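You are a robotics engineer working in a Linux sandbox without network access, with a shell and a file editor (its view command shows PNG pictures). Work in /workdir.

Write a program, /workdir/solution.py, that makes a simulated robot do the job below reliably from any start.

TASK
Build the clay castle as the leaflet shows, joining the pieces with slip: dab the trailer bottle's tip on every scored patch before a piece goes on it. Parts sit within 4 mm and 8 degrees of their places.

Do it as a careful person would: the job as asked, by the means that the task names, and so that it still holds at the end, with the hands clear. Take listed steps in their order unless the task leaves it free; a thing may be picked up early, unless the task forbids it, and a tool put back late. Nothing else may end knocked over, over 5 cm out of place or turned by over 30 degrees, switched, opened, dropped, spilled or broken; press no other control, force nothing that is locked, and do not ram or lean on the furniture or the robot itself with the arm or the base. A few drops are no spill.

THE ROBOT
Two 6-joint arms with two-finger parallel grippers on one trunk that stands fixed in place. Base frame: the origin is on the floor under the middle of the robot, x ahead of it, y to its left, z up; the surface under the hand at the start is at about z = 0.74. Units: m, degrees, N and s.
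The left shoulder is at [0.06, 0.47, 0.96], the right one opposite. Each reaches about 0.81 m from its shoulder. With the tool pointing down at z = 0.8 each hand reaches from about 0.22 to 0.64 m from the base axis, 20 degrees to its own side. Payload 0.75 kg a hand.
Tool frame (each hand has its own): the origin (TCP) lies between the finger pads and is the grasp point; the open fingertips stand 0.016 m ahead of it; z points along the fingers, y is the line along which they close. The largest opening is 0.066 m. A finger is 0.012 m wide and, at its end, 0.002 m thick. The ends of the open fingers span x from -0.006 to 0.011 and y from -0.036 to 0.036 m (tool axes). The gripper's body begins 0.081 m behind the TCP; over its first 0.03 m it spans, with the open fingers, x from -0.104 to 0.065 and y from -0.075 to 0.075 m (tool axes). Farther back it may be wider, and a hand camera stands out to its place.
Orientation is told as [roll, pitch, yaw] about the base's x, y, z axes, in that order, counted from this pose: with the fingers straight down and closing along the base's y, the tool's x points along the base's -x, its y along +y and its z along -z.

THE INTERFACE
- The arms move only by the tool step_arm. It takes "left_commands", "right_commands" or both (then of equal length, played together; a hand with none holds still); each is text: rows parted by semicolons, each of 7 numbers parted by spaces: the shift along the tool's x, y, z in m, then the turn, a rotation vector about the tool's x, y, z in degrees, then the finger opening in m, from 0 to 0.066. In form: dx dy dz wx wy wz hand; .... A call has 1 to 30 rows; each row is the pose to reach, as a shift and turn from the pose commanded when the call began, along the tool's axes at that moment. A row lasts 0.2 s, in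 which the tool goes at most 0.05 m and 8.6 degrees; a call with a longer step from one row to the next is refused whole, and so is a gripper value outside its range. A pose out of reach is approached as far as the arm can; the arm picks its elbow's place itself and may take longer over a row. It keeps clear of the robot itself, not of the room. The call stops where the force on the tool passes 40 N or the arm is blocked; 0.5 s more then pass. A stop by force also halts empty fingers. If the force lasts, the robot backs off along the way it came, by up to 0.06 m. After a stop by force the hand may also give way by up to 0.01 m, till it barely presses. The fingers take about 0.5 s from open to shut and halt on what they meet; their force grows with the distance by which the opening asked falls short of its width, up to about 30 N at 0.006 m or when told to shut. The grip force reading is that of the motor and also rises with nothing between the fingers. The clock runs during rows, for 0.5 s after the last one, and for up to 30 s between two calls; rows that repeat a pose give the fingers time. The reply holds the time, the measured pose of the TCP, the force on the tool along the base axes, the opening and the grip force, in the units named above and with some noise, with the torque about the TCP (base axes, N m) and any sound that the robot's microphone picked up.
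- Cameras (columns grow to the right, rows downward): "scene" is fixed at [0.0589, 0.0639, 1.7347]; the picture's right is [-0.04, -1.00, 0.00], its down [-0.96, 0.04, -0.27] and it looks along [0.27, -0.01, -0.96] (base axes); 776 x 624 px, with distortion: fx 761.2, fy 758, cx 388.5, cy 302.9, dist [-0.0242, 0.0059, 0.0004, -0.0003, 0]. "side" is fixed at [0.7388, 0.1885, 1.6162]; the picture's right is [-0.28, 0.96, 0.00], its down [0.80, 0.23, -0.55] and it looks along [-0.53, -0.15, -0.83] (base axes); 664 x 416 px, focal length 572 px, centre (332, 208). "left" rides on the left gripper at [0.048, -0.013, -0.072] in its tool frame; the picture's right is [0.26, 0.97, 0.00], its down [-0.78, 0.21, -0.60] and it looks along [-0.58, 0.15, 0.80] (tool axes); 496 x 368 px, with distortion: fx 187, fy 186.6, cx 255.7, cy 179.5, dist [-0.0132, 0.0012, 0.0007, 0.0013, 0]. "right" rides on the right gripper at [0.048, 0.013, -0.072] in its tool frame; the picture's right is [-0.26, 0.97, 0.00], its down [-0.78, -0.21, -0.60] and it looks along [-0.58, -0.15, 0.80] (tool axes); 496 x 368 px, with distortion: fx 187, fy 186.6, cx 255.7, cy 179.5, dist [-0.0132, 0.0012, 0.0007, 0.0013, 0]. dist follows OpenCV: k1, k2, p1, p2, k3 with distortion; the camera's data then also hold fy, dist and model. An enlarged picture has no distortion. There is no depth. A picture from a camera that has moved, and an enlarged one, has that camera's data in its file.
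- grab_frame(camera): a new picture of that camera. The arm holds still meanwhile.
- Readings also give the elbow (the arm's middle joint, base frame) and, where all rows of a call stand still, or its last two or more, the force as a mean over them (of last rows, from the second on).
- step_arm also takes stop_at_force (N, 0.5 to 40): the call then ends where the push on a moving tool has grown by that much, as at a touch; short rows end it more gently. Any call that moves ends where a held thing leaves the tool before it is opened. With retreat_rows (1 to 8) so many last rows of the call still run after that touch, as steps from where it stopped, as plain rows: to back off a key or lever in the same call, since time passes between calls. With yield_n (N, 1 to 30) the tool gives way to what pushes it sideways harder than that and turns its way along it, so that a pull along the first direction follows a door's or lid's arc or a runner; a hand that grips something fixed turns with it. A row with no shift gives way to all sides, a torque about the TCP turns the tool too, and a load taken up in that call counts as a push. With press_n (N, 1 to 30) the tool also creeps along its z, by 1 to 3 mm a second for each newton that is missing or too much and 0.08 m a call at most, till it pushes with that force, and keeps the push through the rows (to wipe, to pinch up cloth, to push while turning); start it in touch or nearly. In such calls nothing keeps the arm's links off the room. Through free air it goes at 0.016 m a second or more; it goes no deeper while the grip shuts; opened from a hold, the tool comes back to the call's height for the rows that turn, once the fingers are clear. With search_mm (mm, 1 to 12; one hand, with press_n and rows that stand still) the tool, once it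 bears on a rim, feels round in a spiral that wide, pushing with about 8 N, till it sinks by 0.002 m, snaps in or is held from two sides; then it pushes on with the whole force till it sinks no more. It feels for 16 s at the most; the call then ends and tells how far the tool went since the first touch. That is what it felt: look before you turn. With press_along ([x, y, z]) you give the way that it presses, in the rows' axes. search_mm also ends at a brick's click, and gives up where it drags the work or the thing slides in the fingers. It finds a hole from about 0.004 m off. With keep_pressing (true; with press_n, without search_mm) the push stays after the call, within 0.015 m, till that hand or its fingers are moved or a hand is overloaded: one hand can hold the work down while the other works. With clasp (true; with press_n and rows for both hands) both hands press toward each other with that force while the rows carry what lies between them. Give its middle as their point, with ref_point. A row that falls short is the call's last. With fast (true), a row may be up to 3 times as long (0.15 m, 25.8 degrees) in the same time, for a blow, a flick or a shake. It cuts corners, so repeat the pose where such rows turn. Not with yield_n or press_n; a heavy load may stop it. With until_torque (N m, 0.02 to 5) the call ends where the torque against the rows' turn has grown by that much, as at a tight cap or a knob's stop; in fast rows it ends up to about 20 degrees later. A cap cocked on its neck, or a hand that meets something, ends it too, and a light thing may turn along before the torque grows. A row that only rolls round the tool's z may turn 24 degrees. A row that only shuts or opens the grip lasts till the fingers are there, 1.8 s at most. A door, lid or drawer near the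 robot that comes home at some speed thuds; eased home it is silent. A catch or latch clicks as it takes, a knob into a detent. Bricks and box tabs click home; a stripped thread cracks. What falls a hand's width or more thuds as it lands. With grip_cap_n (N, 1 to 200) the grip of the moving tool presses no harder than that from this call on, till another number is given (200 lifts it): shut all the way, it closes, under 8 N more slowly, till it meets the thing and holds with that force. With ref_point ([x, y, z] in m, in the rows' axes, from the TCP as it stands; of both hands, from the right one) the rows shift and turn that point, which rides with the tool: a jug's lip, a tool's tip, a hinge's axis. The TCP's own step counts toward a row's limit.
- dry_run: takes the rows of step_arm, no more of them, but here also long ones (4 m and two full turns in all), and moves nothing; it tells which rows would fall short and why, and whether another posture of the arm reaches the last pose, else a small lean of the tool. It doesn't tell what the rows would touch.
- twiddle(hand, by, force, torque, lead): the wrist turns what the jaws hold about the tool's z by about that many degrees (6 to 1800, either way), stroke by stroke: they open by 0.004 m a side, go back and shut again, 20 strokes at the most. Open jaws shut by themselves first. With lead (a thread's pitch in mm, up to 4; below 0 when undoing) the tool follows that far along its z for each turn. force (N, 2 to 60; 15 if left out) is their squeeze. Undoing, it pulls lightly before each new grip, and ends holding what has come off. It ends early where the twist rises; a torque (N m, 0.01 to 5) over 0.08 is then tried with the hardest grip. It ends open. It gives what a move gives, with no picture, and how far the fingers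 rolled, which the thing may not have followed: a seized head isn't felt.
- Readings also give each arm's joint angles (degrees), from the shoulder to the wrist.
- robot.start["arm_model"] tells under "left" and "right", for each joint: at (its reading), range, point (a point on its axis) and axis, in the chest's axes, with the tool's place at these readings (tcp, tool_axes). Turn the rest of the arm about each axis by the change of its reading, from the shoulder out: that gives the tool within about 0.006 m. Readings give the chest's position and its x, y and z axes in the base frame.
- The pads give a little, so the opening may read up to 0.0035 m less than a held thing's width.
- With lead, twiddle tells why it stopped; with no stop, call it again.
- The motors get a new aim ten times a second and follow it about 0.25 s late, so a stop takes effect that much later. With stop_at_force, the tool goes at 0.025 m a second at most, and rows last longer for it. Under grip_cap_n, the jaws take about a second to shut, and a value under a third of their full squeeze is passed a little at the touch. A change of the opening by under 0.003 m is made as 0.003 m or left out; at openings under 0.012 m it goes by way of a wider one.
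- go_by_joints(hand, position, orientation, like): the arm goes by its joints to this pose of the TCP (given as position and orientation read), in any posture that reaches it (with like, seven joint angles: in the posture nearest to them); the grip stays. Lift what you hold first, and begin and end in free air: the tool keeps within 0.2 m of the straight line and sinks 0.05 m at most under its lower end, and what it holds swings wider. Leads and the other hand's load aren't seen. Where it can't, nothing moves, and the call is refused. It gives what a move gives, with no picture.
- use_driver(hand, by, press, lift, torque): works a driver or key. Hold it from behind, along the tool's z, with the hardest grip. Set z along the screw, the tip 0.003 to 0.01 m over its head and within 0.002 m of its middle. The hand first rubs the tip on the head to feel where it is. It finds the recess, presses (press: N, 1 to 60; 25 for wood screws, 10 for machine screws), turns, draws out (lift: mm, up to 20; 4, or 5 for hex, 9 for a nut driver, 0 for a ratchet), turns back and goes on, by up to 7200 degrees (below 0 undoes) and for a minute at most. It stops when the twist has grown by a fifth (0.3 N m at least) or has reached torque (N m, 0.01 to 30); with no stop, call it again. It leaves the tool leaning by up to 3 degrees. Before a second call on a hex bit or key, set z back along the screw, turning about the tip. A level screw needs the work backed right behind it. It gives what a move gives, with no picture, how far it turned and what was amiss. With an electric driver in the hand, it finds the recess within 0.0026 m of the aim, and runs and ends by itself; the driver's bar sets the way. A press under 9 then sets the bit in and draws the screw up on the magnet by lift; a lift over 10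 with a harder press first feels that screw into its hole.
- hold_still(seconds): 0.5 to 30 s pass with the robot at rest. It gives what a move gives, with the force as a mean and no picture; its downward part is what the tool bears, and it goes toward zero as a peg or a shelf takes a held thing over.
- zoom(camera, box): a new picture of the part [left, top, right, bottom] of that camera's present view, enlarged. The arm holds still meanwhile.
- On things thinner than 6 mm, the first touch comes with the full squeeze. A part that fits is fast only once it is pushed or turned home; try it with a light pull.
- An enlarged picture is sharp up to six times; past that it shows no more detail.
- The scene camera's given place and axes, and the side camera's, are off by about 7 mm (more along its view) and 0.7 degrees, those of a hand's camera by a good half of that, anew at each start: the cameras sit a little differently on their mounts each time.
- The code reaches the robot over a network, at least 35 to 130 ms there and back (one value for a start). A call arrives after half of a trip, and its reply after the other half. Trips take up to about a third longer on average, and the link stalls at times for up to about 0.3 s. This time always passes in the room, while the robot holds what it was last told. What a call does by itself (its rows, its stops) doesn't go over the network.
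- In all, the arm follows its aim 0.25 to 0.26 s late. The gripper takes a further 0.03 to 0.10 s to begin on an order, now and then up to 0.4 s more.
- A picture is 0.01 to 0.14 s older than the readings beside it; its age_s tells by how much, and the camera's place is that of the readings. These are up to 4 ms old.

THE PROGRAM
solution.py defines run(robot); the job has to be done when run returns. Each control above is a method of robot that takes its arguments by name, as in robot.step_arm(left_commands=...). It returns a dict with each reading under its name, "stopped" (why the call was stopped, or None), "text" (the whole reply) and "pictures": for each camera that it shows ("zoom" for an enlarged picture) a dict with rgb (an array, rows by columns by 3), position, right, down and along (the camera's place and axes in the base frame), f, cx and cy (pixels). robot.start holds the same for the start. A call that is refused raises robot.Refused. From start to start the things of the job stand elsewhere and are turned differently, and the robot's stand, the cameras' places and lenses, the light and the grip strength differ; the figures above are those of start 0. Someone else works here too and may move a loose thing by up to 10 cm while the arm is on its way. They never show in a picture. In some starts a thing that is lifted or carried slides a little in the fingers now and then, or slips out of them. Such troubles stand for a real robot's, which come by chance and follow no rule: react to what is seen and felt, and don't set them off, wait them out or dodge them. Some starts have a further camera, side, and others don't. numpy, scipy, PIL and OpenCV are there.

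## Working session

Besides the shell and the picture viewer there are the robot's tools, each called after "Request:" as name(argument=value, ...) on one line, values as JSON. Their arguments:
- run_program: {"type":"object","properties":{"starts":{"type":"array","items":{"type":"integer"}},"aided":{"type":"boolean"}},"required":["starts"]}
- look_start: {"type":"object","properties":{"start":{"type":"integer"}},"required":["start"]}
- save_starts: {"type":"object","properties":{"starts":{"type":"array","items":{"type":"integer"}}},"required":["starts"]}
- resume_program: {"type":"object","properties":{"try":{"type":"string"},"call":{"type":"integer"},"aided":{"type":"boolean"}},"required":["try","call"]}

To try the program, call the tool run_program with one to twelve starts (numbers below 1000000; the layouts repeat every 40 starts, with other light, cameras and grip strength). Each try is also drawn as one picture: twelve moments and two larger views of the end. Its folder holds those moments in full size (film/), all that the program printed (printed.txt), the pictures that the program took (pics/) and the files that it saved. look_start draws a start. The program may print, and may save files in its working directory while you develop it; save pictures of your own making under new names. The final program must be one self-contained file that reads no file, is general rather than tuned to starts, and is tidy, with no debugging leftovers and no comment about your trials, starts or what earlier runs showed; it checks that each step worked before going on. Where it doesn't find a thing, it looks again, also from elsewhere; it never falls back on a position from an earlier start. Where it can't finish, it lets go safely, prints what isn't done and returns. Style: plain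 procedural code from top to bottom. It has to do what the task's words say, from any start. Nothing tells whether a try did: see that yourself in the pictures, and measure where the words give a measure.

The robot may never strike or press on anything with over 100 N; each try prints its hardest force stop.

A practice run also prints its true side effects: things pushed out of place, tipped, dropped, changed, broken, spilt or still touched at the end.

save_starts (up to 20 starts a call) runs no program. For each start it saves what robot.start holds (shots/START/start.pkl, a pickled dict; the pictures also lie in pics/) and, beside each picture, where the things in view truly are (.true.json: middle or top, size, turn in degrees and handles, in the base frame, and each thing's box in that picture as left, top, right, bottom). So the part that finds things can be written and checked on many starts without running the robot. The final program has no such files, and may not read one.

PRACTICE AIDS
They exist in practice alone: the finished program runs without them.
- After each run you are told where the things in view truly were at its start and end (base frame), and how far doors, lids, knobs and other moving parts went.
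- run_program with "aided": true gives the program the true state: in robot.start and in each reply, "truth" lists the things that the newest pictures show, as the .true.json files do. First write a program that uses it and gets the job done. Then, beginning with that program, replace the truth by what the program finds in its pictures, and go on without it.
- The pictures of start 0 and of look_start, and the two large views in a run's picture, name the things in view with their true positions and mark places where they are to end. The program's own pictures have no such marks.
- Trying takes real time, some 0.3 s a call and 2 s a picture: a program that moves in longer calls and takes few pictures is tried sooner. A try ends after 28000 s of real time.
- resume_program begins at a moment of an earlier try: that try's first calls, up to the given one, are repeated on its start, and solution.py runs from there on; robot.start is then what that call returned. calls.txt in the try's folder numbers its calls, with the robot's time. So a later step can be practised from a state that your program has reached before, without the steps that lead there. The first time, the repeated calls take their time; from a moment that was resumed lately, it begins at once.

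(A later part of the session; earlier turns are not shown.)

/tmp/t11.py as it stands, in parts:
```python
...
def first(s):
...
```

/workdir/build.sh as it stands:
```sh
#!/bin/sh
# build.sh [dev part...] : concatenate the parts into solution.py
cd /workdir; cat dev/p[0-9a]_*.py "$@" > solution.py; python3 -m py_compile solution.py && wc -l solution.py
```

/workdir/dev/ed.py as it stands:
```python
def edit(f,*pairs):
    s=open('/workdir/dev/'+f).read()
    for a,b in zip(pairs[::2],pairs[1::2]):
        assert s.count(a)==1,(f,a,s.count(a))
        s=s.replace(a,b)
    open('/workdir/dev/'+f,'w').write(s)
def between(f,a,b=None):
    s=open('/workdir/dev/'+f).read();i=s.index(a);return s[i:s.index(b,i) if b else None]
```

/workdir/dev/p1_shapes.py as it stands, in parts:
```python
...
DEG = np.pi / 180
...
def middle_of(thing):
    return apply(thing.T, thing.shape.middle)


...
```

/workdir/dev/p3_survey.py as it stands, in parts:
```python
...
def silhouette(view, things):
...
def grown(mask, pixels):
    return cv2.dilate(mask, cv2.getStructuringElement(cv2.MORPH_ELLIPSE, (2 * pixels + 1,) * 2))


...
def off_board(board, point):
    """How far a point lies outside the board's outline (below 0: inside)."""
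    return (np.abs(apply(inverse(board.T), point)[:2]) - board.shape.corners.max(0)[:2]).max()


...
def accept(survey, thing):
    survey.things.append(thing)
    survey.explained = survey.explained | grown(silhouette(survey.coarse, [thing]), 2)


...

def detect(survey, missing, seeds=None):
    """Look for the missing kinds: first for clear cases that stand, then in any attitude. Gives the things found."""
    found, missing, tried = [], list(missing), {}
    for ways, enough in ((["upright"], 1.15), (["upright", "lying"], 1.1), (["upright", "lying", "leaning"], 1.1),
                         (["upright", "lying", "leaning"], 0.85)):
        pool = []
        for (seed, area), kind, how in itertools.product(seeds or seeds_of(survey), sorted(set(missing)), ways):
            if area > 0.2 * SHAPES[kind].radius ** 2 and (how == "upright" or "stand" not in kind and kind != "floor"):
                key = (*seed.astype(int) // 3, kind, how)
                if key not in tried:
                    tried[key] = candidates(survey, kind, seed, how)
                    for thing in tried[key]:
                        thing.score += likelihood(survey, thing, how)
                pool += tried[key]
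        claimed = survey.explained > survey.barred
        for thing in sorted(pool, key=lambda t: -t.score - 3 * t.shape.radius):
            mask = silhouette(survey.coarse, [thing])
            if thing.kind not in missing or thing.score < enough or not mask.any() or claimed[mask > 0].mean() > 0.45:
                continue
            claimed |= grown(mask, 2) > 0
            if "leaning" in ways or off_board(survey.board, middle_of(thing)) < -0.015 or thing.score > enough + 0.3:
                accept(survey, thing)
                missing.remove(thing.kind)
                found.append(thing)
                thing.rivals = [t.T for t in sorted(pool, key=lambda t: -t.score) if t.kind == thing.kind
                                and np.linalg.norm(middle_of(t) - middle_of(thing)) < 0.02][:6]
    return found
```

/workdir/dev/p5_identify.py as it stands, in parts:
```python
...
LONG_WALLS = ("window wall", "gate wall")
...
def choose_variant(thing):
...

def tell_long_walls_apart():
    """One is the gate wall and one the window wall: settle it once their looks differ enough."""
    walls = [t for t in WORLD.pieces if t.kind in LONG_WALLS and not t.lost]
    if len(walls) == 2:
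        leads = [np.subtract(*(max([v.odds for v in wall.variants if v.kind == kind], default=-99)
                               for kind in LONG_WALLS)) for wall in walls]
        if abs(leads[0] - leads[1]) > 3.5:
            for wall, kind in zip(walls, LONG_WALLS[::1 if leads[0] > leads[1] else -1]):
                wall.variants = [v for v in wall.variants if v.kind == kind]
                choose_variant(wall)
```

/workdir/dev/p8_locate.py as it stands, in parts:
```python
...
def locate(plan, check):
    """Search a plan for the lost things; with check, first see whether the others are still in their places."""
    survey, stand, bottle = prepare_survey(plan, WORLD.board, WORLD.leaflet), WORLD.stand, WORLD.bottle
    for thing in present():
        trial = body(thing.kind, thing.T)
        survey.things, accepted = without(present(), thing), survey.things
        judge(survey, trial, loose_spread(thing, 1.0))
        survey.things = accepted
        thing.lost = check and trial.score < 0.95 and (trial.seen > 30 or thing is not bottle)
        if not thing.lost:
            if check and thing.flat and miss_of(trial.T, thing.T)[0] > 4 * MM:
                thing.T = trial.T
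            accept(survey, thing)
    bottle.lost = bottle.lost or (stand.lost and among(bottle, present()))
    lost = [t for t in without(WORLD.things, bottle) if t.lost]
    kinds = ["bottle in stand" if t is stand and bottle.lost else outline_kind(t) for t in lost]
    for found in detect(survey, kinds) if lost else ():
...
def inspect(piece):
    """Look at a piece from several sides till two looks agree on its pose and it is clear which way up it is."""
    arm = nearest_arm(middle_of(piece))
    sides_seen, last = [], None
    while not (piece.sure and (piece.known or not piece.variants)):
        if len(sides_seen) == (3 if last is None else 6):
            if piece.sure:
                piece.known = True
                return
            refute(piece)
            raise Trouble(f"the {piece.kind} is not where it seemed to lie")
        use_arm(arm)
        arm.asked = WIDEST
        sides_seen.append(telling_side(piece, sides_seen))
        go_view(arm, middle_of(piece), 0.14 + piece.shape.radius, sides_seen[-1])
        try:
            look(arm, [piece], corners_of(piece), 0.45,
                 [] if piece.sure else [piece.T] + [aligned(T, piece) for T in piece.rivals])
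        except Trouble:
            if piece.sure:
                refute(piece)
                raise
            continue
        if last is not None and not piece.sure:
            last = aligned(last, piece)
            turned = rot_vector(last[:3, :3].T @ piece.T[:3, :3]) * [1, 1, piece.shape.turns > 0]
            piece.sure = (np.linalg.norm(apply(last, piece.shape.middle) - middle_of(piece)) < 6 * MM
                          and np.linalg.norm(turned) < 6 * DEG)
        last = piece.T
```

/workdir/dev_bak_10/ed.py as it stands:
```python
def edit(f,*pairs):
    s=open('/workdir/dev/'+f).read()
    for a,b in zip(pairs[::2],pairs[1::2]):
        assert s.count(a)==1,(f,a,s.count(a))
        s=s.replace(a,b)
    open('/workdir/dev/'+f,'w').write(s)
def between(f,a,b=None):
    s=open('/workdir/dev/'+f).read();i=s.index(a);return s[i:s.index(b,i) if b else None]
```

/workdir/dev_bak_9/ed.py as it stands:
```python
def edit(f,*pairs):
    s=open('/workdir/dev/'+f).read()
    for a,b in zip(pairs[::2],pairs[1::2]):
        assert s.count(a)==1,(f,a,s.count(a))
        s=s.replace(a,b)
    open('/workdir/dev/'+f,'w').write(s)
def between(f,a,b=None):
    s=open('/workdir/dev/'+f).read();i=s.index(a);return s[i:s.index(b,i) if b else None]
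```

```bash
cd /workdir/dev; cat > /tmp/e.py <<'E'
from ed import *
s=open('p3_survey.py').read()
a=s[s.index("        claimed = survey.explained > survey.barred\n"):]
edit('p3_survey.py',a,'''        pool = sorted((t for t in pool if t.score > 0.85), key=lambda t: -t.score - 3 * t.shape.radius)
        # One kind may fit well in another's place too, so at last each kind gets a turn at choosing first.
        firsts = {t.kind: [t] for t in reversed(pool) if "leaning" in ways}
        choices = [shared_out(survey, first + pool, missing) for first in [[], *firsts.values()]]
        for thing in max(choices, key=lambda things: sum(t.score + 3 * t.shape.radius - 0.6 for t in things)):
            plain = "leaning" in ways or off_board(survey.board, middle_of(thing)) < -0.015
            if thing.score > enough + 0.3 * (not plain):
                accept(survey, thing)
                missing.remove(thing.kind)
                found.append(thing)
                thing.rivals = [t.T for t in pool if t.kind == thing.kind
                                and np.linalg.norm(middle_of(t) - middle_of(thing)) < 0.02][:6]
    return found
''','''def detect(survey, missing, seeds=None):''','''def shared_out(survey, pool, kinds):
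    """The first things of the pool that make up these kinds and cover neither each other nor known things."""
    chosen, kinds, claimed = [], list(kinds), survey.explained > survey.barred
    for thing in pool:
        if thing.kind in kinds:
            mask = silhouette(survey.coarse, [thing])
            if mask.any() and claimed[mask > 0].mean() < 0.45:
                claimed |= grown(mask, 2) > 0
                kinds.remove(thing.kind)
                chosen.append(thing)
    return chosen


def detect(survey, missing, seeds=None):''')
edit('p5_identify.py','def tell_long_walls_apart():','def tell_long_walls_apart(enough=5.0):',
'''        if abs(leads[0] - leads[1]) > 3.5:
            for wall, kind in zip(walls, LONG_WALLS[::1 if leads[0] > leads[1] else -1]):
                wall.variants = [v for v in wall.variants if v.kind == kind]
                choose_variant(wall)
''','''        for wall, kind in zip(walls, LONG_WALLS[::1 if leads[0] > leads[1] else -1]):
            if abs(leads[0] - leads[1]) < enough:
                wall.known = False
            elif any(v.kind != kind for v in wall.variants):
                wall.variants = [v for v in wall.variants if v.kind == kind]
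                choose_variant(wall)
''')
edit('p8_locate.py','thing.lost = check and trial.score < 0.95 and (trial.seen > 30 or thing is not bottle)',
'thing.lost = check and (not thing.sure or trial.score < 0.95 and (trial.seen > 30 or thing is not bottle))',
'''            if piece.sure:
                piece.known = True
''','''            if piece.sure:
                tell_long_walls_apart(0 if piece.kind in LONG_WALLS else np.inf)
                piece.known = True
''')
E
PYTHONPATH=. python3 /tmp/e.py; sed -n '/^def inspect/,$p' p8_locate.py
```

```text
def inspect(piece):
    """Look at a piece from several sides till two looks agree on its pose and it is clear which way up it is."""
    arm = nearest_arm(middle_of(piece))
    sides_seen, last = [], None
    while not (piece.sure and (piece.known or not piece.variants)):
        if len(sides_seen) == (3 if last is None else 6):
            if piece.sure:
                tell_long_walls_apart(0 if piece.kind in LONG_WALLS else np.inf)
                piece.known = True
                return
            refute(piece)
            raise Trouble(f"the {piece.kind} is not where it seemed to lie")
        use_arm(arm)
        arm.asked = WIDEST
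        sides_seen.append(telling_side(piece, sides_seen))
        go_view(arm, middle_of(piece), 0.14 + piece.shape.radius, sides_seen[-1])
        try:
            look(arm, [piece], corners_of(piece), 0.45,
                 [] if piece.sure else [piece.T] + [aligned(T, piece) for T in piece.rivals])
        except Trouble:
            if piece.sure:
                refute(piece)
                raise
            continue
        if last is not None and not piece.sure:
            last = aligned(last, piece)
            turned = rot_vector(last[:3, :3].T @ piece.T[:3, :3]) * [1, 1, piece.shape.turns > 0]
            piece.sure = (np.linalg.norm(apply(last, piece.shape.middle) - middle_of(piece)) < 6 * MM
                          and np.linalg.norm(turned) < 6 * DEG)
        last = piece.T
```

```bash
cd /workdir/dev; cat > /tmp/e.py <<'E'
from ed import *
edit('p8_locate.py','''                tell_long_walls_apart(0 if piece.kind in LONG_WALLS else np.inf)
''','''                if piece.kind in LONG_WALLS:
                    tell_long_walls_apart(0.0)
''','sides_seen, last = [], None','sides_seen, last, last_match = [], None, 0.0',
'''                          and np.linalg.norm(turned) < 6 * DEG)
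        last = piece.T
''','''                          and np.linalg.norm(turned) < 6 * DEG and (last_match + piece.match) / 2 > 0.7)
        last, last_match = piece.T, piece.match
''','till two looks agree on its pose','till two good looks agree on its pose')
E
PYTHONPATH=. python3 /tmp/e.py
OMP_NUM_THREADS=1 OPENBLAS_NUM_THREADS=1 timeout 575 python3 dettest2.py 057_start5019 056_start5040 056_start5059 057_start5035 057_start5072 056_start5064 056_start5067 056_start5070 056_start5049 056_start5051 054_start4068 054_start4047 54 56 59 60 62 64 67 68 69 70 75 78 44 46 49 51 40 42 2>&1 | tail -32 | awk '{printf "%s; ", $0}'
```

```text
057_start5019 19 38s soft 0 ; 056_start5040 0 37s soft 1 ; 057_start5035 35 31s soft 0 ; 056_start5059 19 48s soft 0 ; 057_start5072 32 32s soft 0 ; 056_start5064 24 33s soft 0 ; 056_start5067 27 31s soft 0 ; 056_start5070 30 22s soft 0 [('short wall', 13, 44, 13, '')]; 056_start5049 9 23s soft 0 ; 056_start5051 11 31s soft 0 ; 054_start4068 28 36s soft 0 ; 054_start4047 7 26s soft 0 ; 54 14 28s soft 0 [('tower', 19, 0, 27, '')]; 56 16 24s soft 0 ; 60 20 24s soft 0 ; 59 19 33s soft 1 [('short wall', 17, 54, 89, '')]; 62 22 26s soft 0 [('short wall', 14, 0, 17, '')]; 64 24 26s soft 0 ; 67 27 24s soft 0 ; 68 28 24s soft 0 ; 69 29 28s soft 0 [('short wall', 22, 0, 29, '')]; 70 30 26s soft 0 [('short wall', 18, 44, 16, '')]; 75 35 29s soft 0 ; 78 38 37s soft 0 ; 44 4 32s soft 0 ; 46 6 23s soft 0 ; 49 9 27s soft 0 ; 51 11 29s soft 0 ; 42 2 24s soft 0 ; 40 0 29s soft 1 [('short wall', 18, 0, 23, '')]; 
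```

```bash
cd /workdir; ./build.sh dev/z_debug.py; wc -l solution.py; awk 'length>120' dev/p[0-9a]_*.py; grep -n "PULL" dev/z_debug.py | head; python3 -c "import ast;ast.parse(open('solution.py').read())"; ls runs | tail -3; df -h /workdir | tail -1
```

```text
2862 solution.py
2862 solution.py
200:    if PULL and all(s.joined for s in steps):
266:    print("PULL", step.kind, "tool %.0f floor %.0f piece %.0f" % ((tool_at(arm)[2, 3] - z0) / MM, (b[0] - a[0]) / MM, (b[1] - a[1]) / MM))
317:PULL = False
057_start5035
057_start5040
057_start5072
/dev/vda        252G   20G   62G  25% /
```

Request:
run_program(starts=[5019,6000,6009,6024,6027,6028,6030,6032,6035,6019,6013,6006], aided=true)

```text
start 5019: the program ran to its end; ended at 932 s after 476 calls; force stops 11, the hardest at 47 N; side effects: none; picture: runs/058_start5019/film.png
truly, at the start (base frame, m): castle floor middle [0.517, -0.136, 0.753], turned -93.0 degrees; gate wall middle [0.473, 0.07, 0.776], turned -90.0 degrees; window wall middle [0.545, 0.055, 0.776], turned -90.0 degrees; short wall middle [0.609, -0.001, 0.769], turned -178.0 degrees; round tower middle [0.412, 0.101, 0.783], turned -37.0 degrees; cone roof middle [0.409, -0.342, 0.769], turned 107.0 degrees; short wall middle [0.35, 0.013, 0.776], turned -98.0 degrees; round tower middle [0.615, 0.19, 0.768], turned -26.0 degrees; cone roof middle [0.36, -0.409, 0.769], turned -105.0 degrees; battlement roof middle [0.509, -0.305, 0.758], turned -90.0 degrees; square turret middle [0.364, 0.237, 0.754], turned 164.0 degrees; pyramid spire middle [0.381, -0.094, 0.765], turned -155.0 degrees; slip trailer bottle middle [0.495, -0.405, 0.829], turned -90.0 degrees; trailer stand middle [0.495, -0.405, 0.786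], turned -90.0 degrees; clay pieces board middle [0.465, -0.12, 0.744], turned -90.0 degrees; wire scoring tool middle [0.625, 0.159, 0.746], turned -86.0 degrees
truly, at the end (base frame, m): castle floor middle [0.517, -0.137, 0.753], turned -93.0 degrees; gate wall middle [0.502, -0.136, 0.786], turned -93.0 degrees; window wall middle [0.545, -0.138, 0.786], turned -93.0 degrees; short wall middle [0.525, -0.099, 0.786], turned 176.0 degrees; round tower middle [0.412, 0.101, 0.783], turned -37.0 degrees; cone roof middle [0.409, -0.342, 0.769], turned 107.0 degrees; short wall middle [0.522, -0.175, 0.786], turned -3.0 degrees; round tower middle [0.615, 0.19, 0.768], turned -26.0 degrees; cone roof middle [0.36, -0.409, 0.769], turned -105.0 degrees; battlement roof middle [0.524, -0.138, 0.823], turned 87.0 degrees; square turret middle [0.364, 0.237, 0.754], turned 164.0 degrees; pyramid spire middle [0.381, -0.094, 0.765], turned -155.0 degrees; wire scoring tool middle [0.625, 0.159, 0.746], turned -86.0 degrees; slip brush middle [0.618, 0.37, 0.746], turned -93.0 degrees; wooden spoon middle [0.661, 0.3, 0.747], turned -88.0 degrees; slip trailer bottle middle [0.495, -0.406, 0.829], turned -101.0 degrees
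truly, parts that move: right table drawer slides from 0 (shut) to 320 (open) mm: 0 at the start, 0 to 0 on the way, 0 at the end
322 s: the short wall is not where the right hand expected it
858 s: the left arm stopped: stopped in row 8 (left hand): the force on the tool passed its limit at 44 N (the readings are from after the stop); the commanded pose is now the measured one
881 s: the left arm stopped: stopped in row 8 (left hand): the force on the tool passed its limit at 44 N (the readings are from after the stop); the commanded pose is now the measured one
904 s: the left arm stopped: stopped in row 8 (left hand): the force on the tool passed its limit at 45 N (the readings are from after the stop); the commanded pose is now the measured one
925 s: the left arm stopped: stopped in row 8 (left hand): the force on the tool passed its limit at 45 N (the readings are from after the stop); the commanded pose is now the measured one
926 s: the left arm stopped: stopped in row 3 (left hand): the force on the tool passed its limit at 45 N (the readings are from after the stop); the commanded pose is now the measured one
927 s: the left arm stopped: stopped in row 3 (left hand): the force on the tool passed its limit at 45 N (the readings are from after the stop); the commanded pose is now the measured one
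928 s: the left arm stopped: stopped in row 3 (left hand): the force on the tool passed its limit at 46 N (the readings are from after the stop); the commanded pose is now the measured one
929 s: the left arm stopped: stopped in row 3 (left hand): the force on the tool passed its limit at 47 N (the readings are from after the stop); the commanded pose is now the measured one
930 s: the left arm stopped: stopped in row 3 (left hand): the force on the tool passed its limit at 46 N (the readings are from after the stop); the commanded pose is now the measured one
931 s: the left arm stopped: stopped in row 3 (left hand): the force on the tool passed its limit at 47 N (the readings are from after the stop); the commanded pose is now the measured one
932 s: the left arm stopped: stopped in row 3 (left hand): the force on the tool passed its limit at 47 N (the readings are from after the stop); the commanded pose is now the measured one

start 6000: the program ran to its end; ended at 1001 s after 521 calls; force stops 0; side effects: none; picture: runs/058_start6000/film.png
truly, at the start (base frame, m): castle floor middle [0.365, 0.042, 0.753], turned 0.0 degrees; gate wall middle [0.323, 0.17, 0.776], turned -90.0 degrees; window wall middle [0.395, 0.155, 0.776], turned -90.0 degrees; short wall middle [0.362, 0.317, 0.767], turned 2.0 degrees; round tower middle [0.368, 0.259, 0.783], turned -143.0 degrees; cone roof middle [0.278, -0.085, 0.769], turned -125.0 degrees; short wall middle [0.423, 0.227, 0.776], turned 91.0 degrees; round tower middle [0.29, 0.304, 0.783], turned 139.0 degrees; cone roof middle [0.256, -0.302, 0.769], turned 139.0 degrees; battlement roof middle [0.356, -0.194, 0.758], turned 7.0 degrees; square turret middle [0.221, 0.057, 0.762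], turned -169.0 degrees; pyramid spire middle [0.209, -0.015, 0.765], turned -13.0 degrees; clay pieces board middle [0.315, -0.02, 0.744], turned -90.0 degrees; wire scoring tool middle [0.473, 0.259, 0.746], turned -86.0 degrees; castle leaflet middle [0.572, -0.04, 0.873], turned -90.0 degrees; wooden spoon middle [0.512, 0.4, 0.747], turned -89.0 degrees
truly, at the end (base frame, m): castle floor middle [0.363, 0.043, 0.753], turned 0.0 degrees; gate wall middle [0.366, 0.026, 0.786], turned -180.0 degrees; window wall middle [0.363, 0.072, 0.786], turned -180.0 degrees; short wall middle [0.398, 0.05, 0.786], turned -91.0 degrees; round tower middle [0.294, 0.049, 0.794], turned 113.0 degrees; cone roof middle [0.294, 0.05, 0.85], turned 113.0 degrees; short wall middle [0.326, 0.049, 0.786], turned 90.0 degrees; round tower middle [0.43, 0.049, 0.794], turned -100.0 degrees; cone roof middle [0.431, 0.048, 0.849], turned -76.0 degrees; battlement roof middle [0.363, 0.051, 0.823], turned -179.0 degrees; square turret middle [0.364, 0.05, 0.838], turned -180.0 degrees; pyramid spire middle [0.363, 0.051, 0.869], turned -91.0 degrees; black engobe brush middle [0.468, 0.7, 0.746], turned -88.0 degrees; slip trailer bottle middle [0.34, -0.308, 0.829], turned -92.0 degrees; slip brush middle [0.468, 0.47, 0.746], turned -93.0 degrees; trailer stand middle [0.342, -0.306, 0.786], turned -90.0 degrees

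start 6009: the program ran to its end; ended at 960 s after 527 calls; force stops 0; side effects: none; picture: runs/058_start6009/film.png
truly, at the start (base frame, m): castle floor middle [0.538, 0.031, 0.753], turned -76.0 degrees; gate wall middle [0.473, 0.22, 0.776], turned -90.0 degrees; window wall middle [0.545, 0.205, 0.776], turned -90.0 degrees; short wall middle [0.639, 0.294, 0.763], turned 5.0 degrees; round tower middle [0.537, 0.349, 0.783], turned -112.0 degrees; cone roof middle [0.377, -0.149, 0.769], turned -77.0 degrees; short wall middle [0.369, 0.165, 0.776], turned 134.0 degrees; round tower middle [0.364, 0.22, 0.783], turned -42.0 degrees; cone roof middle [0.389, -0.26, 0.769], turned 74.0 degrees; battlement roof middle [0.525, -0.148, 0.758], turned -90.0 degrees; square turret middle [0.437, 0.112, 0.762], turned -109.0 degrees; pyramid spire middle [0.369, 0.074, 0.765], turned 154.0 degrees; slip trailer bottle middle [0.495, -0.255, 0.829], turned -90.0 degrees; clay pieces board middle [0.465, 0.03, 0.744], turned -90.0 degrees; trailer stand middle [0.495, -0.255, 0.786], turned -90.0 degrees; castle leaflet middle [0.722, 0.01, 0.873], turned -90.0 degrees
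truly, at the end (base frame, m): castle floor middle [0.538, 0.031, 0.753], turned -76.0 degrees; gate wall middle [0.523, 0.028, 0.786], turned -76.0 degrees; window wall middle [0.566, 0.038, 0.786], turned -76.0 degrees; short wall middle [0.553, -0.002, 0.786], turned -167.0 degrees; round tower middle [0.559, -0.033, 0.794], turned 120.0 degrees; cone roof middle [0.528, 0.102, 0.85], turned -107.0 degrees; short wall middle [0.534, 0.069, 0.786], turned 14.0 degrees; round tower middle [0.528, 0.1, 0.793], turned -162.0 degrees; cone roof middle [0.559, -0.032, 0.85], turned 132.0 degrees; battlement roof middle [0.544, 0.036, 0.824], turned -77.0 degrees; square turret middle [0.543, 0.035, 0.838], turned 104.0 degrees; pyramid spire middle [0.545, 0.033, 0.87], turned -167.0 degrees; slip trailer bottle middle [0.493, -0.255, 0.829], turned -90.0 degrees; slip brush middle [0.618, 0.52, 0.746], turned -93.0 degrees; black engobe brush middle [0.618, 0.75, 0.746], turned -88.0 degrees; trailer stand middle [0.494, -0.255, 0.786], turned -90.0 degrees
truly, parts that move: right table drawer slides from 0 (shut) to 320 (open) mm: 0 at the start, 0 to 0 on the way, 0 at the end

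start 6024: the program ran to its end; ended at 1109 s after 556 calls; force stops 0; side effects: none; picture: runs/058_start6024/film.png
truly, at the start (base frame, m): castle floor middle [0.469, -0.02, 0.753], turned -90.0 degrees; gate wall middle [0.423, 0.17, 0.776], turned -90.0 degrees; window wall middle [0.495, 0.155, 0.776], turned -90.0 degrees; short wall middle [0.315, 0.029, 0.776], turned -13.0 degrees; round tower middle [0.575, 0.252, 0.769], turned -89.0 degrees; cone roof middle [0.315, -0.114, 0.769], turned 127.0 degrees; short wall middle [0.449, 0.267, 0.776], turned -161.0 degrees; round tower middle [0.403, 0.355, 0.758], turned 176.0 degrees; cone roof middle [0.321, -0.318, 0.769], turned -164.0 degrees; battlement roof middle [0.367, -0.207, 0.758], turned 37.0 degrees; square turret middle [0.328, 0.251, 0.762], turned -59.0 degrees; pyramid spire middle [0.335, -0.017, 0.765], turned -91.0 degrees; slip trailer bottle middle [0.445, -0.305, 0.829], turned -90.0 degrees; trailer stand middle [0.445, -0.305, 0.786], turned -90.0 degrees; clay pieces board middle [0.415, -0.02, 0.744], turned -90.0 degrees; wire scoring tool middle [0.571, 0.259, 0.746], turned -86.0 degrees
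truly, at the end (base frame, m): castle floor middle [0.468, -0.02, 0.753], turned -90.0 degrees; gate wall middle [0.451, -0.02, 0.786], turned 90.0 degrees; window wall middle [0.496, -0.02, 0.786], turned -89.0 degrees; short wall middle [0.473, 0.018, 0.786], turned -1.0 degrees; round tower middle [0.476, 0.048, 0.794], turned -158.0 degrees; cone roof middle [0.476, 0.047, 0.85], turned 113.0 degrees; short wall middle [0.475, -0.055, 0.786], turned 179.0 degrees; round tower middle [0.475, -0.088, 0.793], turned 107.0 degrees; cone roof middle [0.475, -0.089, 0.849], turned 152.0 degrees; battlement roof middle [0.474, -0.021, 0.823], turned -90.0 degrees; square turret middle [0.475, -0.019, 0.838], turned -180.0 degrees; pyramid spire middle [0.475, -0.02, 0.869], turned -90.0 degrees; slip trailer bottle middle [0.44, -0.309, 0.829], turned -88.0 degrees; black engobe brush middle [0.568, 0.7, 0.746], turned -88.0 degrees; trailer stand middle [0.441, -0.307, 0.786], turned -90.0 degrees; slip brush middle [0.568, 0.47, 0.746], turned -93.0 degrees

start 6027: the program ran to its end; ended at 1063 s after 529 calls; force stops 0; side effects: none; picture: runs/058_start6027/film.png
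truly, at the start (base frame, m): castle floor middle [0.469, 0.03, 0.753], turned -90.0 degrees; gate wall middle [0.423, 0.22, 0.776], turned -90.0 degrees; window wall middle [0.495, 0.205, 0.776], turned -90.0 degrees; short wall middle [0.303, 0.163, 0.776], turned 167.0 degrees; round tower middle [0.313, 0.259, 0.783], turned 137.0 degrees; cone roof middle [0.369, -0.277, 0.769], turned -70.0 degrees; short wall middle [0.393, -0.028, 0.776], turned 110.0 degrees; round tower middle [0.568, 0.237, 0.758], turned -88.0 degrees; cone roof middle [0.365, 0.072, 0.769], turned -162.0 degrees; battlement roof middle [0.44, -0.14, 0.758], turned -19.0 degrees; square turret middle [0.364, 0.389, 0.754], turned -12.0 degrees; pyramid spire middle [0.478, 0.288, 0.765], turned 161.0 degrees; slip trailer bottle middle [0.445, -0.255, 0.829], turned -90.0 degrees; trailer stand middle [0.445, -0.255, 0.786], turned -90.0 degrees; clay pieces board middle [0.415, 0.03, 0.744], turned -90.0 degrees; wire scoring tool middle [0.551, 0.311, 0.747], turned -92.0 degrees
truly, at the end (base frame, m): castle floor middle [0.468, 0.031, 0.753], turned -90.0 degrees; gate wall middle [0.451, 0.032, 0.786], turned 90.0 degrees; window wall middle [0.497, 0.03, 0.786], turned 90.0 degrees; short wall middle [0.475, -0.004, 0.787], turned 0.0 degrees; round tower middle [0.473, -0.037, 0.794], turned -178.0 degrees; cone roof middle [0.475, -0.036, 0.849], turned 48.0 degrees; short wall middle [0.474, 0.07, 0.786], turned 180.0 degrees; round tower middle [0.474, 0.1, 0.793], turned -146.0 degrees; cone roof middle [0.475, 0.1, 0.849], turned -103.0 degrees; battlement roof middle [0.474, 0.031, 0.824], turned 90.0 degrees; square turret middle [0.474, 0.033, 0.838], turned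 179.0 degrees; pyramid spire middle [0.474, 0.032, 0.87], turned 180.0 degrees; slip brush middle [0.568, 0.52, 0.746], turned -93.0 degrees; slip trailer bottle middle [0.439, -0.26, 0.829], turned -91.0 degrees; black engobe brush middle [0.568, 0.75, 0.746], turned -88.0 degrees; trailer stand middle [0.44, -0.259, 0.786], turned -92.0 degrees

start 6028: the program ran to its end; ended at 1066 s after 547 calls; force stops 0; side effects: none; picture: runs/058_start6028/film.png
truly, at the start (base frame, m): castle floor middle [0.418, -0.02, 0.753], turned -90.0 degrees; gate wall middle [0.373, 0.17, 0.776], turned -90.0 degrees; window wall middle [0.445, 0.155, 0.776], turned -90.0 degrees; short wall middle [0.268, -0.022, 0.776], turned -11.0 degrees; round tower middle [0.526, 0.287, 0.768], turned -120.0 degrees; cone roof middle [0.353, -0.166, 0.769], turned 65.0 degrees; short wall middle [0.359, 0.356, 0.744], turned -169.0 degrees; round tower middle [0.319, 0.178, 0.783], turned 107.0 degrees; cone roof middle [0.287, -0.23, 0.769], turned 86.0 degrees; battlement roof middle [0.46, -0.198, 0.758], turned 111.0 degrees; square turret middle [0.279, 0.1, 0.762], turned -56.0 degrees; pyramid spire middle [0.28, -0.071, 0.765], turned -157.0 degrees; slip trailer bottle middle [0.395, -0.305, 0.829], turned -90.0 degrees; trailer stand middle [0.395, -0.305, 0.786], turned -90.0 degrees; clay pieces board middle [0.365, -0.02, 0.744], turned -90.0 degrees; castle leaflet middle [0.622, -0.04, 0.873], turned -90.0 degrees
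truly, at the end (base frame, m): castle floor middle [0.416, -0.02, 0.753], turned -90.0 degrees; gate wall middle [0.4, -0.02, 0.786], turned 90.0 degrees; window wall middle [0.446, -0.021, 0.786], turned 90.0 degrees; short wall middle [0.421, 0.019, 0.786], turned 0.0 degrees; round tower middle [0.422, -0.088, 0.793], turned 72.0 degrees; cone roof middle [0.422, 0.049, 0.849], turned 170.0 degrees; short wall middle [0.422, -0.055, 0.786], turned -1.0 degrees; round tower middle [0.422, 0.048, 0.794], turned -59.0 degrees; cone roof middle [0.422, -0.089, 0.849], turned 102.0 degrees; battlement roof middle [0.423, -0.018, 0.823], turned -90.0 degrees; square turret middle [0.422, -0.019, 0.838], turned -90.0 degrees; pyramid spire middle [0.422, -0.02, 0.869], turned -90.0 degrees; slip trailer bottle middle [0.392, -0.304, 0.829], turned -91.0 degrees; black engobe brush middle [0.518, 0.7, 0.746], turned -88.0 degrees; slip brush middle [0.515, 0.47, 0.746], turned -86.0 degrees; trailer stand middle [0.392, -0.305, 0.786], turned -90.0 degrees
418 s: the tower seems to have moved

start 6030: the program ran to its end; ended at 925 s after 476 calls; force stops 0; side effects: none; picture: runs/058_start6030/film.png
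truly, at the start (base frame, m): castle floor middle [0.369, -0.02, 0.753], turned -90.0 degrees; gate wall middle [0.323, 0.17, 0.776], turned -90.0 degrees; window wall middle [0.395, 0.155, 0.776], turned -90.0 degrees; short wall middle [0.44, 0.179, 0.767], turned 84.0 degrees; round tower middle [0.23, 0.266, 0.783], turned -152.0 degrees; cone roof middle [0.267, -0.227, 0.769], turned 39.0 degrees; short wall middle [0.464, 0.112, 0.77], turned -174.0 degrees; round tower middle [0.235, 0.086, 0.783], turned 139.0 degrees; cone roof middle [0.227, -0.308, 0.769], turned -110.0 degrees; battlement roof middle [0.375, -0.198, 0.758], turned -90.0 degrees; square turret middle [0.24, 0.181, 0.762], turned -161.0 degrees; pyramid spire middle [0.388, 0.251, 0.765], turned -14.0 degrees; slip trailer bottle middle [0.345, -0.305, 0.829], turned -90.0 degrees; trailer stand middle [0.345, -0.305, 0.786], turned -90.0 degrees; clay pieces board middle [0.315, -0.02, 0.744], turned -90.0 degrees; castle leaflet middle [0.572, -0.04, 0.873], turned -90.0 degrees
truly, at the end (base frame, m): castle floor middle [0.368, -0.02, 0.753], turned -90.0 degrees; gate wall middle [0.352, -0.019, 0.786], turned 91.0 degrees; window wall middle [0.398, -0.019, 0.786], turned 90.0 degrees; short wall middle [0.375, -0.056, 0.786], turned 1.0 degrees; round tower middle [0.375, -0.089, 0.794], turned -64.0 degrees; cone roof middle [0.374, 0.049, 0.849], turned -83.0 degrees; short wall middle [0.376, 0.018, 0.787], turned -180.0 degrees; round tower middle [0.374, 0.049, 0.793], turned 49.0 degrees; cone roof middle [0.374, -0.089, 0.849], turned 173.0 degrees; battlement roof middle [0.374, -0.021, 0.824], turned -90.0 degrees; square turret middle [0.374, -0.018, 0.839],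 turned -90.0 degrees; pyramid spire middle [0.373, -0.019, 0.87], turned 0.0 degrees; black engobe brush middle [0.468, 0.7, 0.746], turned -88.0 degrees; slip trailer bottle middle [0.344, -0.306, 0.829], turned -95.0 degrees; slip brush middle [0.468, 0.47, 0.746], turned -93.0 degrees; trailer stand middle [0.344, -0.305, 0.786], turned -90.0 degrees

start 6032: the program ran to its end; ended at 1095 s after 556 calls; force stops 0; side effects: none; picture: runs/058_start6032/film.png
truly, at the start (base frame, m): castle floor middle [0.514, -0.026, 0.753], turned -176.0 degrees; gate wall middle [0.473, 0.12, 0.776], turned -90.0 degrees; window wall middle [0.545, 0.105, 0.776], turned -90.0 degrees; short wall middle [0.369, 0.126, 0.776], turned -161.0 degrees; round tower middle [0.521, 0.258, 0.783], turned 164.0 degrees; cone roof middle [0.377, -0.178, 0.769], turned -74.0 degrees; short wall middle [0.634, 0.193, 0.757], turned 97.0 degrees; round tower middle [0.416, 0.222, 0.783], turned -92.0 degrees; cone roof middle [0.497, -0.155, 0.769], turned 162.0 degrees; battlement roof middle [0.525, -0.248, 0.758], turned -90.0 degrees; square turret middle [0.377, 0.018, 0.762], turned -23.0 degrees; pyramid spire middle [0.421, -0.328, 0.765], turned -115.0 degrees; clay pieces board middle [0.465, -0.07, 0.744], turned -90.0 degrees; slip trailer bottle middle [0.495, -0.355, 0.829], turned -90.0 degrees; trailer stand middle [0.495, -0.355, 0.786], turned -90.0 degrees; wire scoring tool middle [0.626, 0.209, 0.746], turned -86.0 degrees
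truly, at the end (base frame, m): castle floor middle [0.511, -0.025, 0.753], turned -176.0 degrees; gate wall middle [0.509, -0.009, 0.787], turned 4.0 degrees; window wall middle [0.513, -0.054, 0.786], turned -176.0 degrees; short wall middle [0.475, -0.035, 0.786], turned 95.0 degrees; round tower middle [0.58, -0.028, 0.794], turned 96.0 degrees; cone roof middle [0.443, -0.039, 0.85], turned -162.0 degrees; short wall middle [0.55, -0.028, 0.786], turned -86.0 degrees; round tower middle [0.444, -0.039, 0.793], turned -155.0 degrees; cone roof middle [0.58, -0.028, 0.85], turned 45.0 degrees; battlement roof middle [0.511, -0.031, 0.824], turned 4.0 degrees; square turret middle [0.51, -0.031, 0.839], turned -85.0 degrees; pyramid spire middle [0.511, -0.032, 0.87], turned -87.0 degrees; slip trailer bottle middle [0.493, -0.356, 0.829], turned -80.0 degrees; trailer stand middle [0.494, -0.355, 0.786], turned -90.0 degrees; black engobe brush middle [0.618, 0.65, 0.746], turned -88.0 degrees

start 6035: the program ran to its end; ended at 1119 s after 566 calls; force stops 0; side effects: none; picture: runs/058_start6035/film.png
truly, at the start (base frame, m): castle floor middle [0.389, -0.159, 0.753], turned -92.0 degrees; gate wall middle [0.323, 0.02, 0.776], turned -90.0 degrees; window wall middle [0.395, 0.005, 0.776], turned -90.0 degrees; short wall middle [0.495, 0.075, 0.751], turned -94.0 degrees; round tower middle [0.233, -0.04, 0.783], turned 134.0 degrees; cone roof middle [0.275, -0.292, 0.769], turned 68.0 degrees; short wall middle [0.212, 0.203, 0.744], turned 42.0 degrees; round tower middle [0.412, 0.117, 0.783], turned 30.0 degrees; cone roof middle [0.287, -0.364, 0.769], turned -146.0 degrees; battlement roof middle [0.375, -0.348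, 0.758], turned -90.0 degrees; square turret middle [0.361, -0.009, 0.762], turned -1.0 degrees; pyramid spire middle [0.217, -0.368, 0.765], turned 75.0 degrees; wire scoring tool middle [0.472, 0.111, 0.746], turned -85.0 degrees; slip trailer bottle middle [0.345, -0.455, 0.829], turned -90.0 degrees; castle leaflet middle [0.572, -0.19, 0.873], turned -90.0 degrees; clay pieces board middle [0.315, -0.17, 0.744], turned -90.0 degrees
truly, at the end (base frame, m): castle floor middle [0.388, -0.159, 0.753], turned -92.0 degrees; gate wall middle [0.373, -0.157, 0.786], turned -93.0 degrees; window wall middle [0.417, -0.16, 0.786], turned -92.0 degrees; short wall middle [0.397, -0.12, 0.786], turned -2.0 degrees; round tower middle [0.398, -0.091, 0.794], turned -135.0 degrees; cone roof middle [0.398, -0.09, 0.849], turned -8.0 degrees; short wall middle [0.393, -0.195, 0.786], turned 177.0 degrees; round tower middle [0.393, -0.225, 0.794], turned 61.0 degrees; cone roof middle [0.393, -0.225, 0.849], turned -132.0 degrees; battlement roof middle [0.393, -0.16, 0.823], turned -92.0 degrees; square turret middle [0.397, -0.159, 0.838], turned -2.0 degrees; pyramid spire middle [0.395, -0.158, 0.868], turned 88.0 degrees; slip trailer bottle middle [0.345, -0.455, 0.829], turned -90.0 degrees; trailer stand middle [0.343, -0.456, 0.786], turned -90.0 degrees; black engobe brush middle [0.468, 0.55, 0.746], turned -88.0 degrees; slip brush middle [0.468, 0.32, 0.746], turned -93.0 degrees
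201 s: the fingers did not get around the short wall

start 6019: the program ran to its end; ended at 1122 s after 589 calls; force stops 0; side effects: none; picture: runs/058_start6019/film.png
truly, at the start (base frame, m): castle floor middle [0.517, -0.136, 0.753], turned -93.0 degrees; gate wall middle [0.473, 0.07, 0.776], turned -90.0 degrees; window wall middle [0.545, 0.055, 0.776], turned -90.0 degrees; short wall middle [0.609, -0.001, 0.769], turned -178.0 degrees; round tower middle [0.412, 0.101, 0.783], turned -37.0 degrees; cone roof middle [0.409, -0.342, 0.769], turned 107.0 degrees; short wall middle [0.35, 0.013, 0.776], turned -98.0 degrees; round tower middle [0.615, 0.19, 0.768], turned -26.0 degrees; cone roof middle [0.36, -0.409, 0.769], turned -105.0 degrees; battlement roof middle [0.509, -0.305, 0.758], turned -90.0 degrees; square turret middle [0.364, 0.237, 0.754], turned 164.0 degrees; pyramid spire middle [0.381, -0.094, 0.765], turned -155.0 degrees; slip trailer bottle middle [0.495, -0.405, 0.829], turned -90.0 degrees; trailer stand middle [0.495, -0.405, 0.786], turned -90.0 degrees; black engobe brush middle [0.618, 0.6, 0.746], turned -88.0 degrees; left table drawer middle [0.559, 0.605, 0.633], slid to 0.0 (shut 0.0, open 0.32)
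truly, at the end (base frame, m): castle floor middle [0.517, -0.138, 0.753], turned -93.0 degrees; gate wall middle [0.502, -0.137, 0.786], turned -93.0 degrees; window wall middle [0.552, -0.139, 0.786], turned -93.0 degrees; short wall middle [0.525, -0.101, 0.786], turned 176.0 degrees; round tower middle [0.527, -0.072, 0.794], turned -25.0 degrees; cone roof middle [0.526, -0.072, 0.85], turned 180.0 degrees; short wall middle [0.522, -0.177, 0.786], turned 176.0 degrees; round tower middle [0.52, -0.206, 0.794], turned 85.0 degrees; cone roof middle [0.519, -0.205, 0.849], turned -94.0 degrees; battlement roof middle [0.526, -0.138, 0.823], turned 87.0 degrees; square turret middle [0.525, -0.138, 0.838], turned 177.0 degrees; pyramid spire middle [0.524, -0.139, 0.869], turned -93.0 degrees; slip trailer bottle middle [0.493, -0.406, 0.829], turned -90.0 degrees; trailer stand middle [0.494, -0.406, 0.786], turned -90.0 degrees; black engobe brush middle [0.618, 0.6, 0.746], turned -88.0 degrees; left table drawer middle [0.559, 0.605, 0.633], slid to 0.0 (shut 0.0, open 0.32)
truly, parts that move: left table drawer slides from 0 (shut) to 320 (open) mm: 0 at the start, 0 to 0 on the way, 0 at the end; right table drawer slides from 0 (shut) to 320 (open) mm: 0 at the start, 0 to 0 on the way, 0 at the end
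Not done: a window wall sits off its place.

start 6013: the program ran to its end; ended at 961 s after 486 calls; force stops 0; side effects: none; picture: runs/058_start6013/film.png
truly, at the start (base frame, m): castle floor middle [0.369, -0.07, 0.753], turned -90.0 degrees; gate wall middle [0.323, 0.12, 0.776], turned -90.0 degrees; window wall middle [0.395, 0.105, 0.776], turned -90.0 degrees; short wall middle [0.421, 0.218, 0.776], turned -119.0 degrees; round tower middle [0.3, 0.21, 0.783], turned 179.0 degrees; cone roof middle [0.225, -0.165, 0.769], turned 178.0 degrees; short wall middle [0.38, 0.19, 0.776], turned -111.0 degrees; round tower middle [0.215, 0.051, 0.783], turned -19.0 degrees; cone roof middle [0.283, -0.104, 0.769], turned -6.0 degrees; battlement roof middle [0.327, -0.233, 0.758], turned 116.0 degrees; square turret middle [0.28, 0.137, 0.762], turned 156.0 degrees; pyramid spire middle [0.265, -0.022, 0.765], turned 125.0 degrees; clay pieces board middle [0.315, -0.07, 0.744], turned -90.0 degrees; slip trailer bottle middle [0.345, -0.355, 0.829], turned -90.0 degrees; wire scoring tool middle [0.473, 0.209, 0.746], turned -86.0 degrees; castle leaflet middle [0.572, -0.09, 0.873], turned -90.0 degrees
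truly, at the end (base frame, m): castle floor middle [0.367, -0.069, 0.753], turned -90.0 degrees; gate wall middle [0.352, -0.068, 0.786], turned 90.0 degrees; window wall middle [0.398, -0.068, 0.786], turned 90.0 degrees; short wall middle [0.373, -0.106, 0.786], turned -180.0 degrees; round tower middle [0.375, -0.137, 0.793], turned -166.0 degrees; cone roof middle [0.375, -0.137, 0.849], turned 102.0 degrees; short wall middle [0.374, -0.031, 0.786], turned 180.0 degrees; round tower middle [0.374, -0.001, 0.793], turned 71.0 degrees; cone roof middle [0.374, 0.0, 0.849], turned -66.0 degrees; battlement roof middle [0.374, -0.069, 0.823], turned 90.0 degrees; square turret middle [0.374, -0.069, 0.838], turned -90.0 degrees; pyramid spire middle [0.373, -0.069, 0.869], turned 90.0 degrees; slip trailer bottle middle [0.337, -0.36, 0.829], turned -89.0 degrees; black engobe brush middle [0.468, 0.65, 0.746], turned -88.0 degrees; trailer stand middle [0.338, -0.36, 0.786], turned -94.0 degrees; slip brush middle [0.468, 0.42, 0.746], turned -93.0 degrees

start 6006: the program ran to its end; ended at 990 s after 515 calls; force stops 0; side effects: none; picture: runs/058_start6006/film.png
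truly, at the start (base frame, m): castle floor middle [0.418, -0.02, 0.753], turned -90.0 degrees; gate wall middle [0.373, 0.17, 0.776], turned -90.0 degrees; window wall middle [0.445, 0.155, 0.776], turned -90.0 degrees; short wall middle [0.269, 0.212, 0.776], turned 25.0 degrees; round tower middle [0.422, 0.288, 0.783], turned 136.0 degrees; cone roof middle [0.301, -0.129, 0.769], turned -141.0 degrees; short wall middle [0.292, -0.051, 0.776], turned -66.0 degrees; round tower middle [0.29, 0.272, 0.783], turned 171.0 degrees; cone roof middle [0.29, -0.266, 0.769], turned -104.0 degrees; battlement roof middle [0.404, -0.174, 0.758], turned 96.0 degrees; square turret middle [0.495, 0.115, 0.759], turned -163.0 degrees; pyramid spire middle [0.291, 0.054, 0.765], turned -115.0 degrees; slip trailer bottle middle [0.395, -0.305, 0.829], turned -90.0 degrees; trailer stand middle [0.395, -0.305, 0.786], turned -90.0 degrees; clay pieces board middle [0.365, -0.02, 0.744], turned -90.0 degrees; castle leaflet middle [0.622, -0.04, 0.873], turned -90.0 degrees
truly, at the end (base frame, m): castle floor middle [0.419, -0.02, 0.753], turned -90.0 degrees; gate wall middle [0.403, -0.021, 0.786], turned 90.0 degrees; window wall middle [0.446, -0.021, 0.786], turned 90.0 degrees; short wall middle [0.424, -0.058, 0.786], turned 0.0 degrees; round tower middle [0.426, 0.048, 0.793], turned -27.0 degrees; cone roof middle [0.425, 0.048, 0.849], turned 177.0 degrees; short wall middle [0.425, 0.019, 0.786], turned 0.0 degrees; round tower middle [0.426, -0.088, 0.793], turned -128.0 degrees; cone roof middle [0.425, -0.087, 0.849], turned -121.0 degrees; battlement roof middle [0.424, -0.02, 0.823], turned 90.0 degrees; square turret middle [0.425, -0.019, 0.838],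 turned 180.0 degrees; pyramid spire middle [0.424, -0.02, 0.869], turned 180.0 degrees; slip trailer bottle middle [0.395, -0.305, 0.829], turned -105.0 degrees; black engobe brush middle [0.518, 0.7, 0.746], turned -88.0 degrees; slip brush middle [0.518, 0.47, 0.746], turned -93.0 degrees; trailer stand middle [0.395, -0.305, 0.786], turned -90.0 degrees
861 s: the cone is not where the right hand expected it
```

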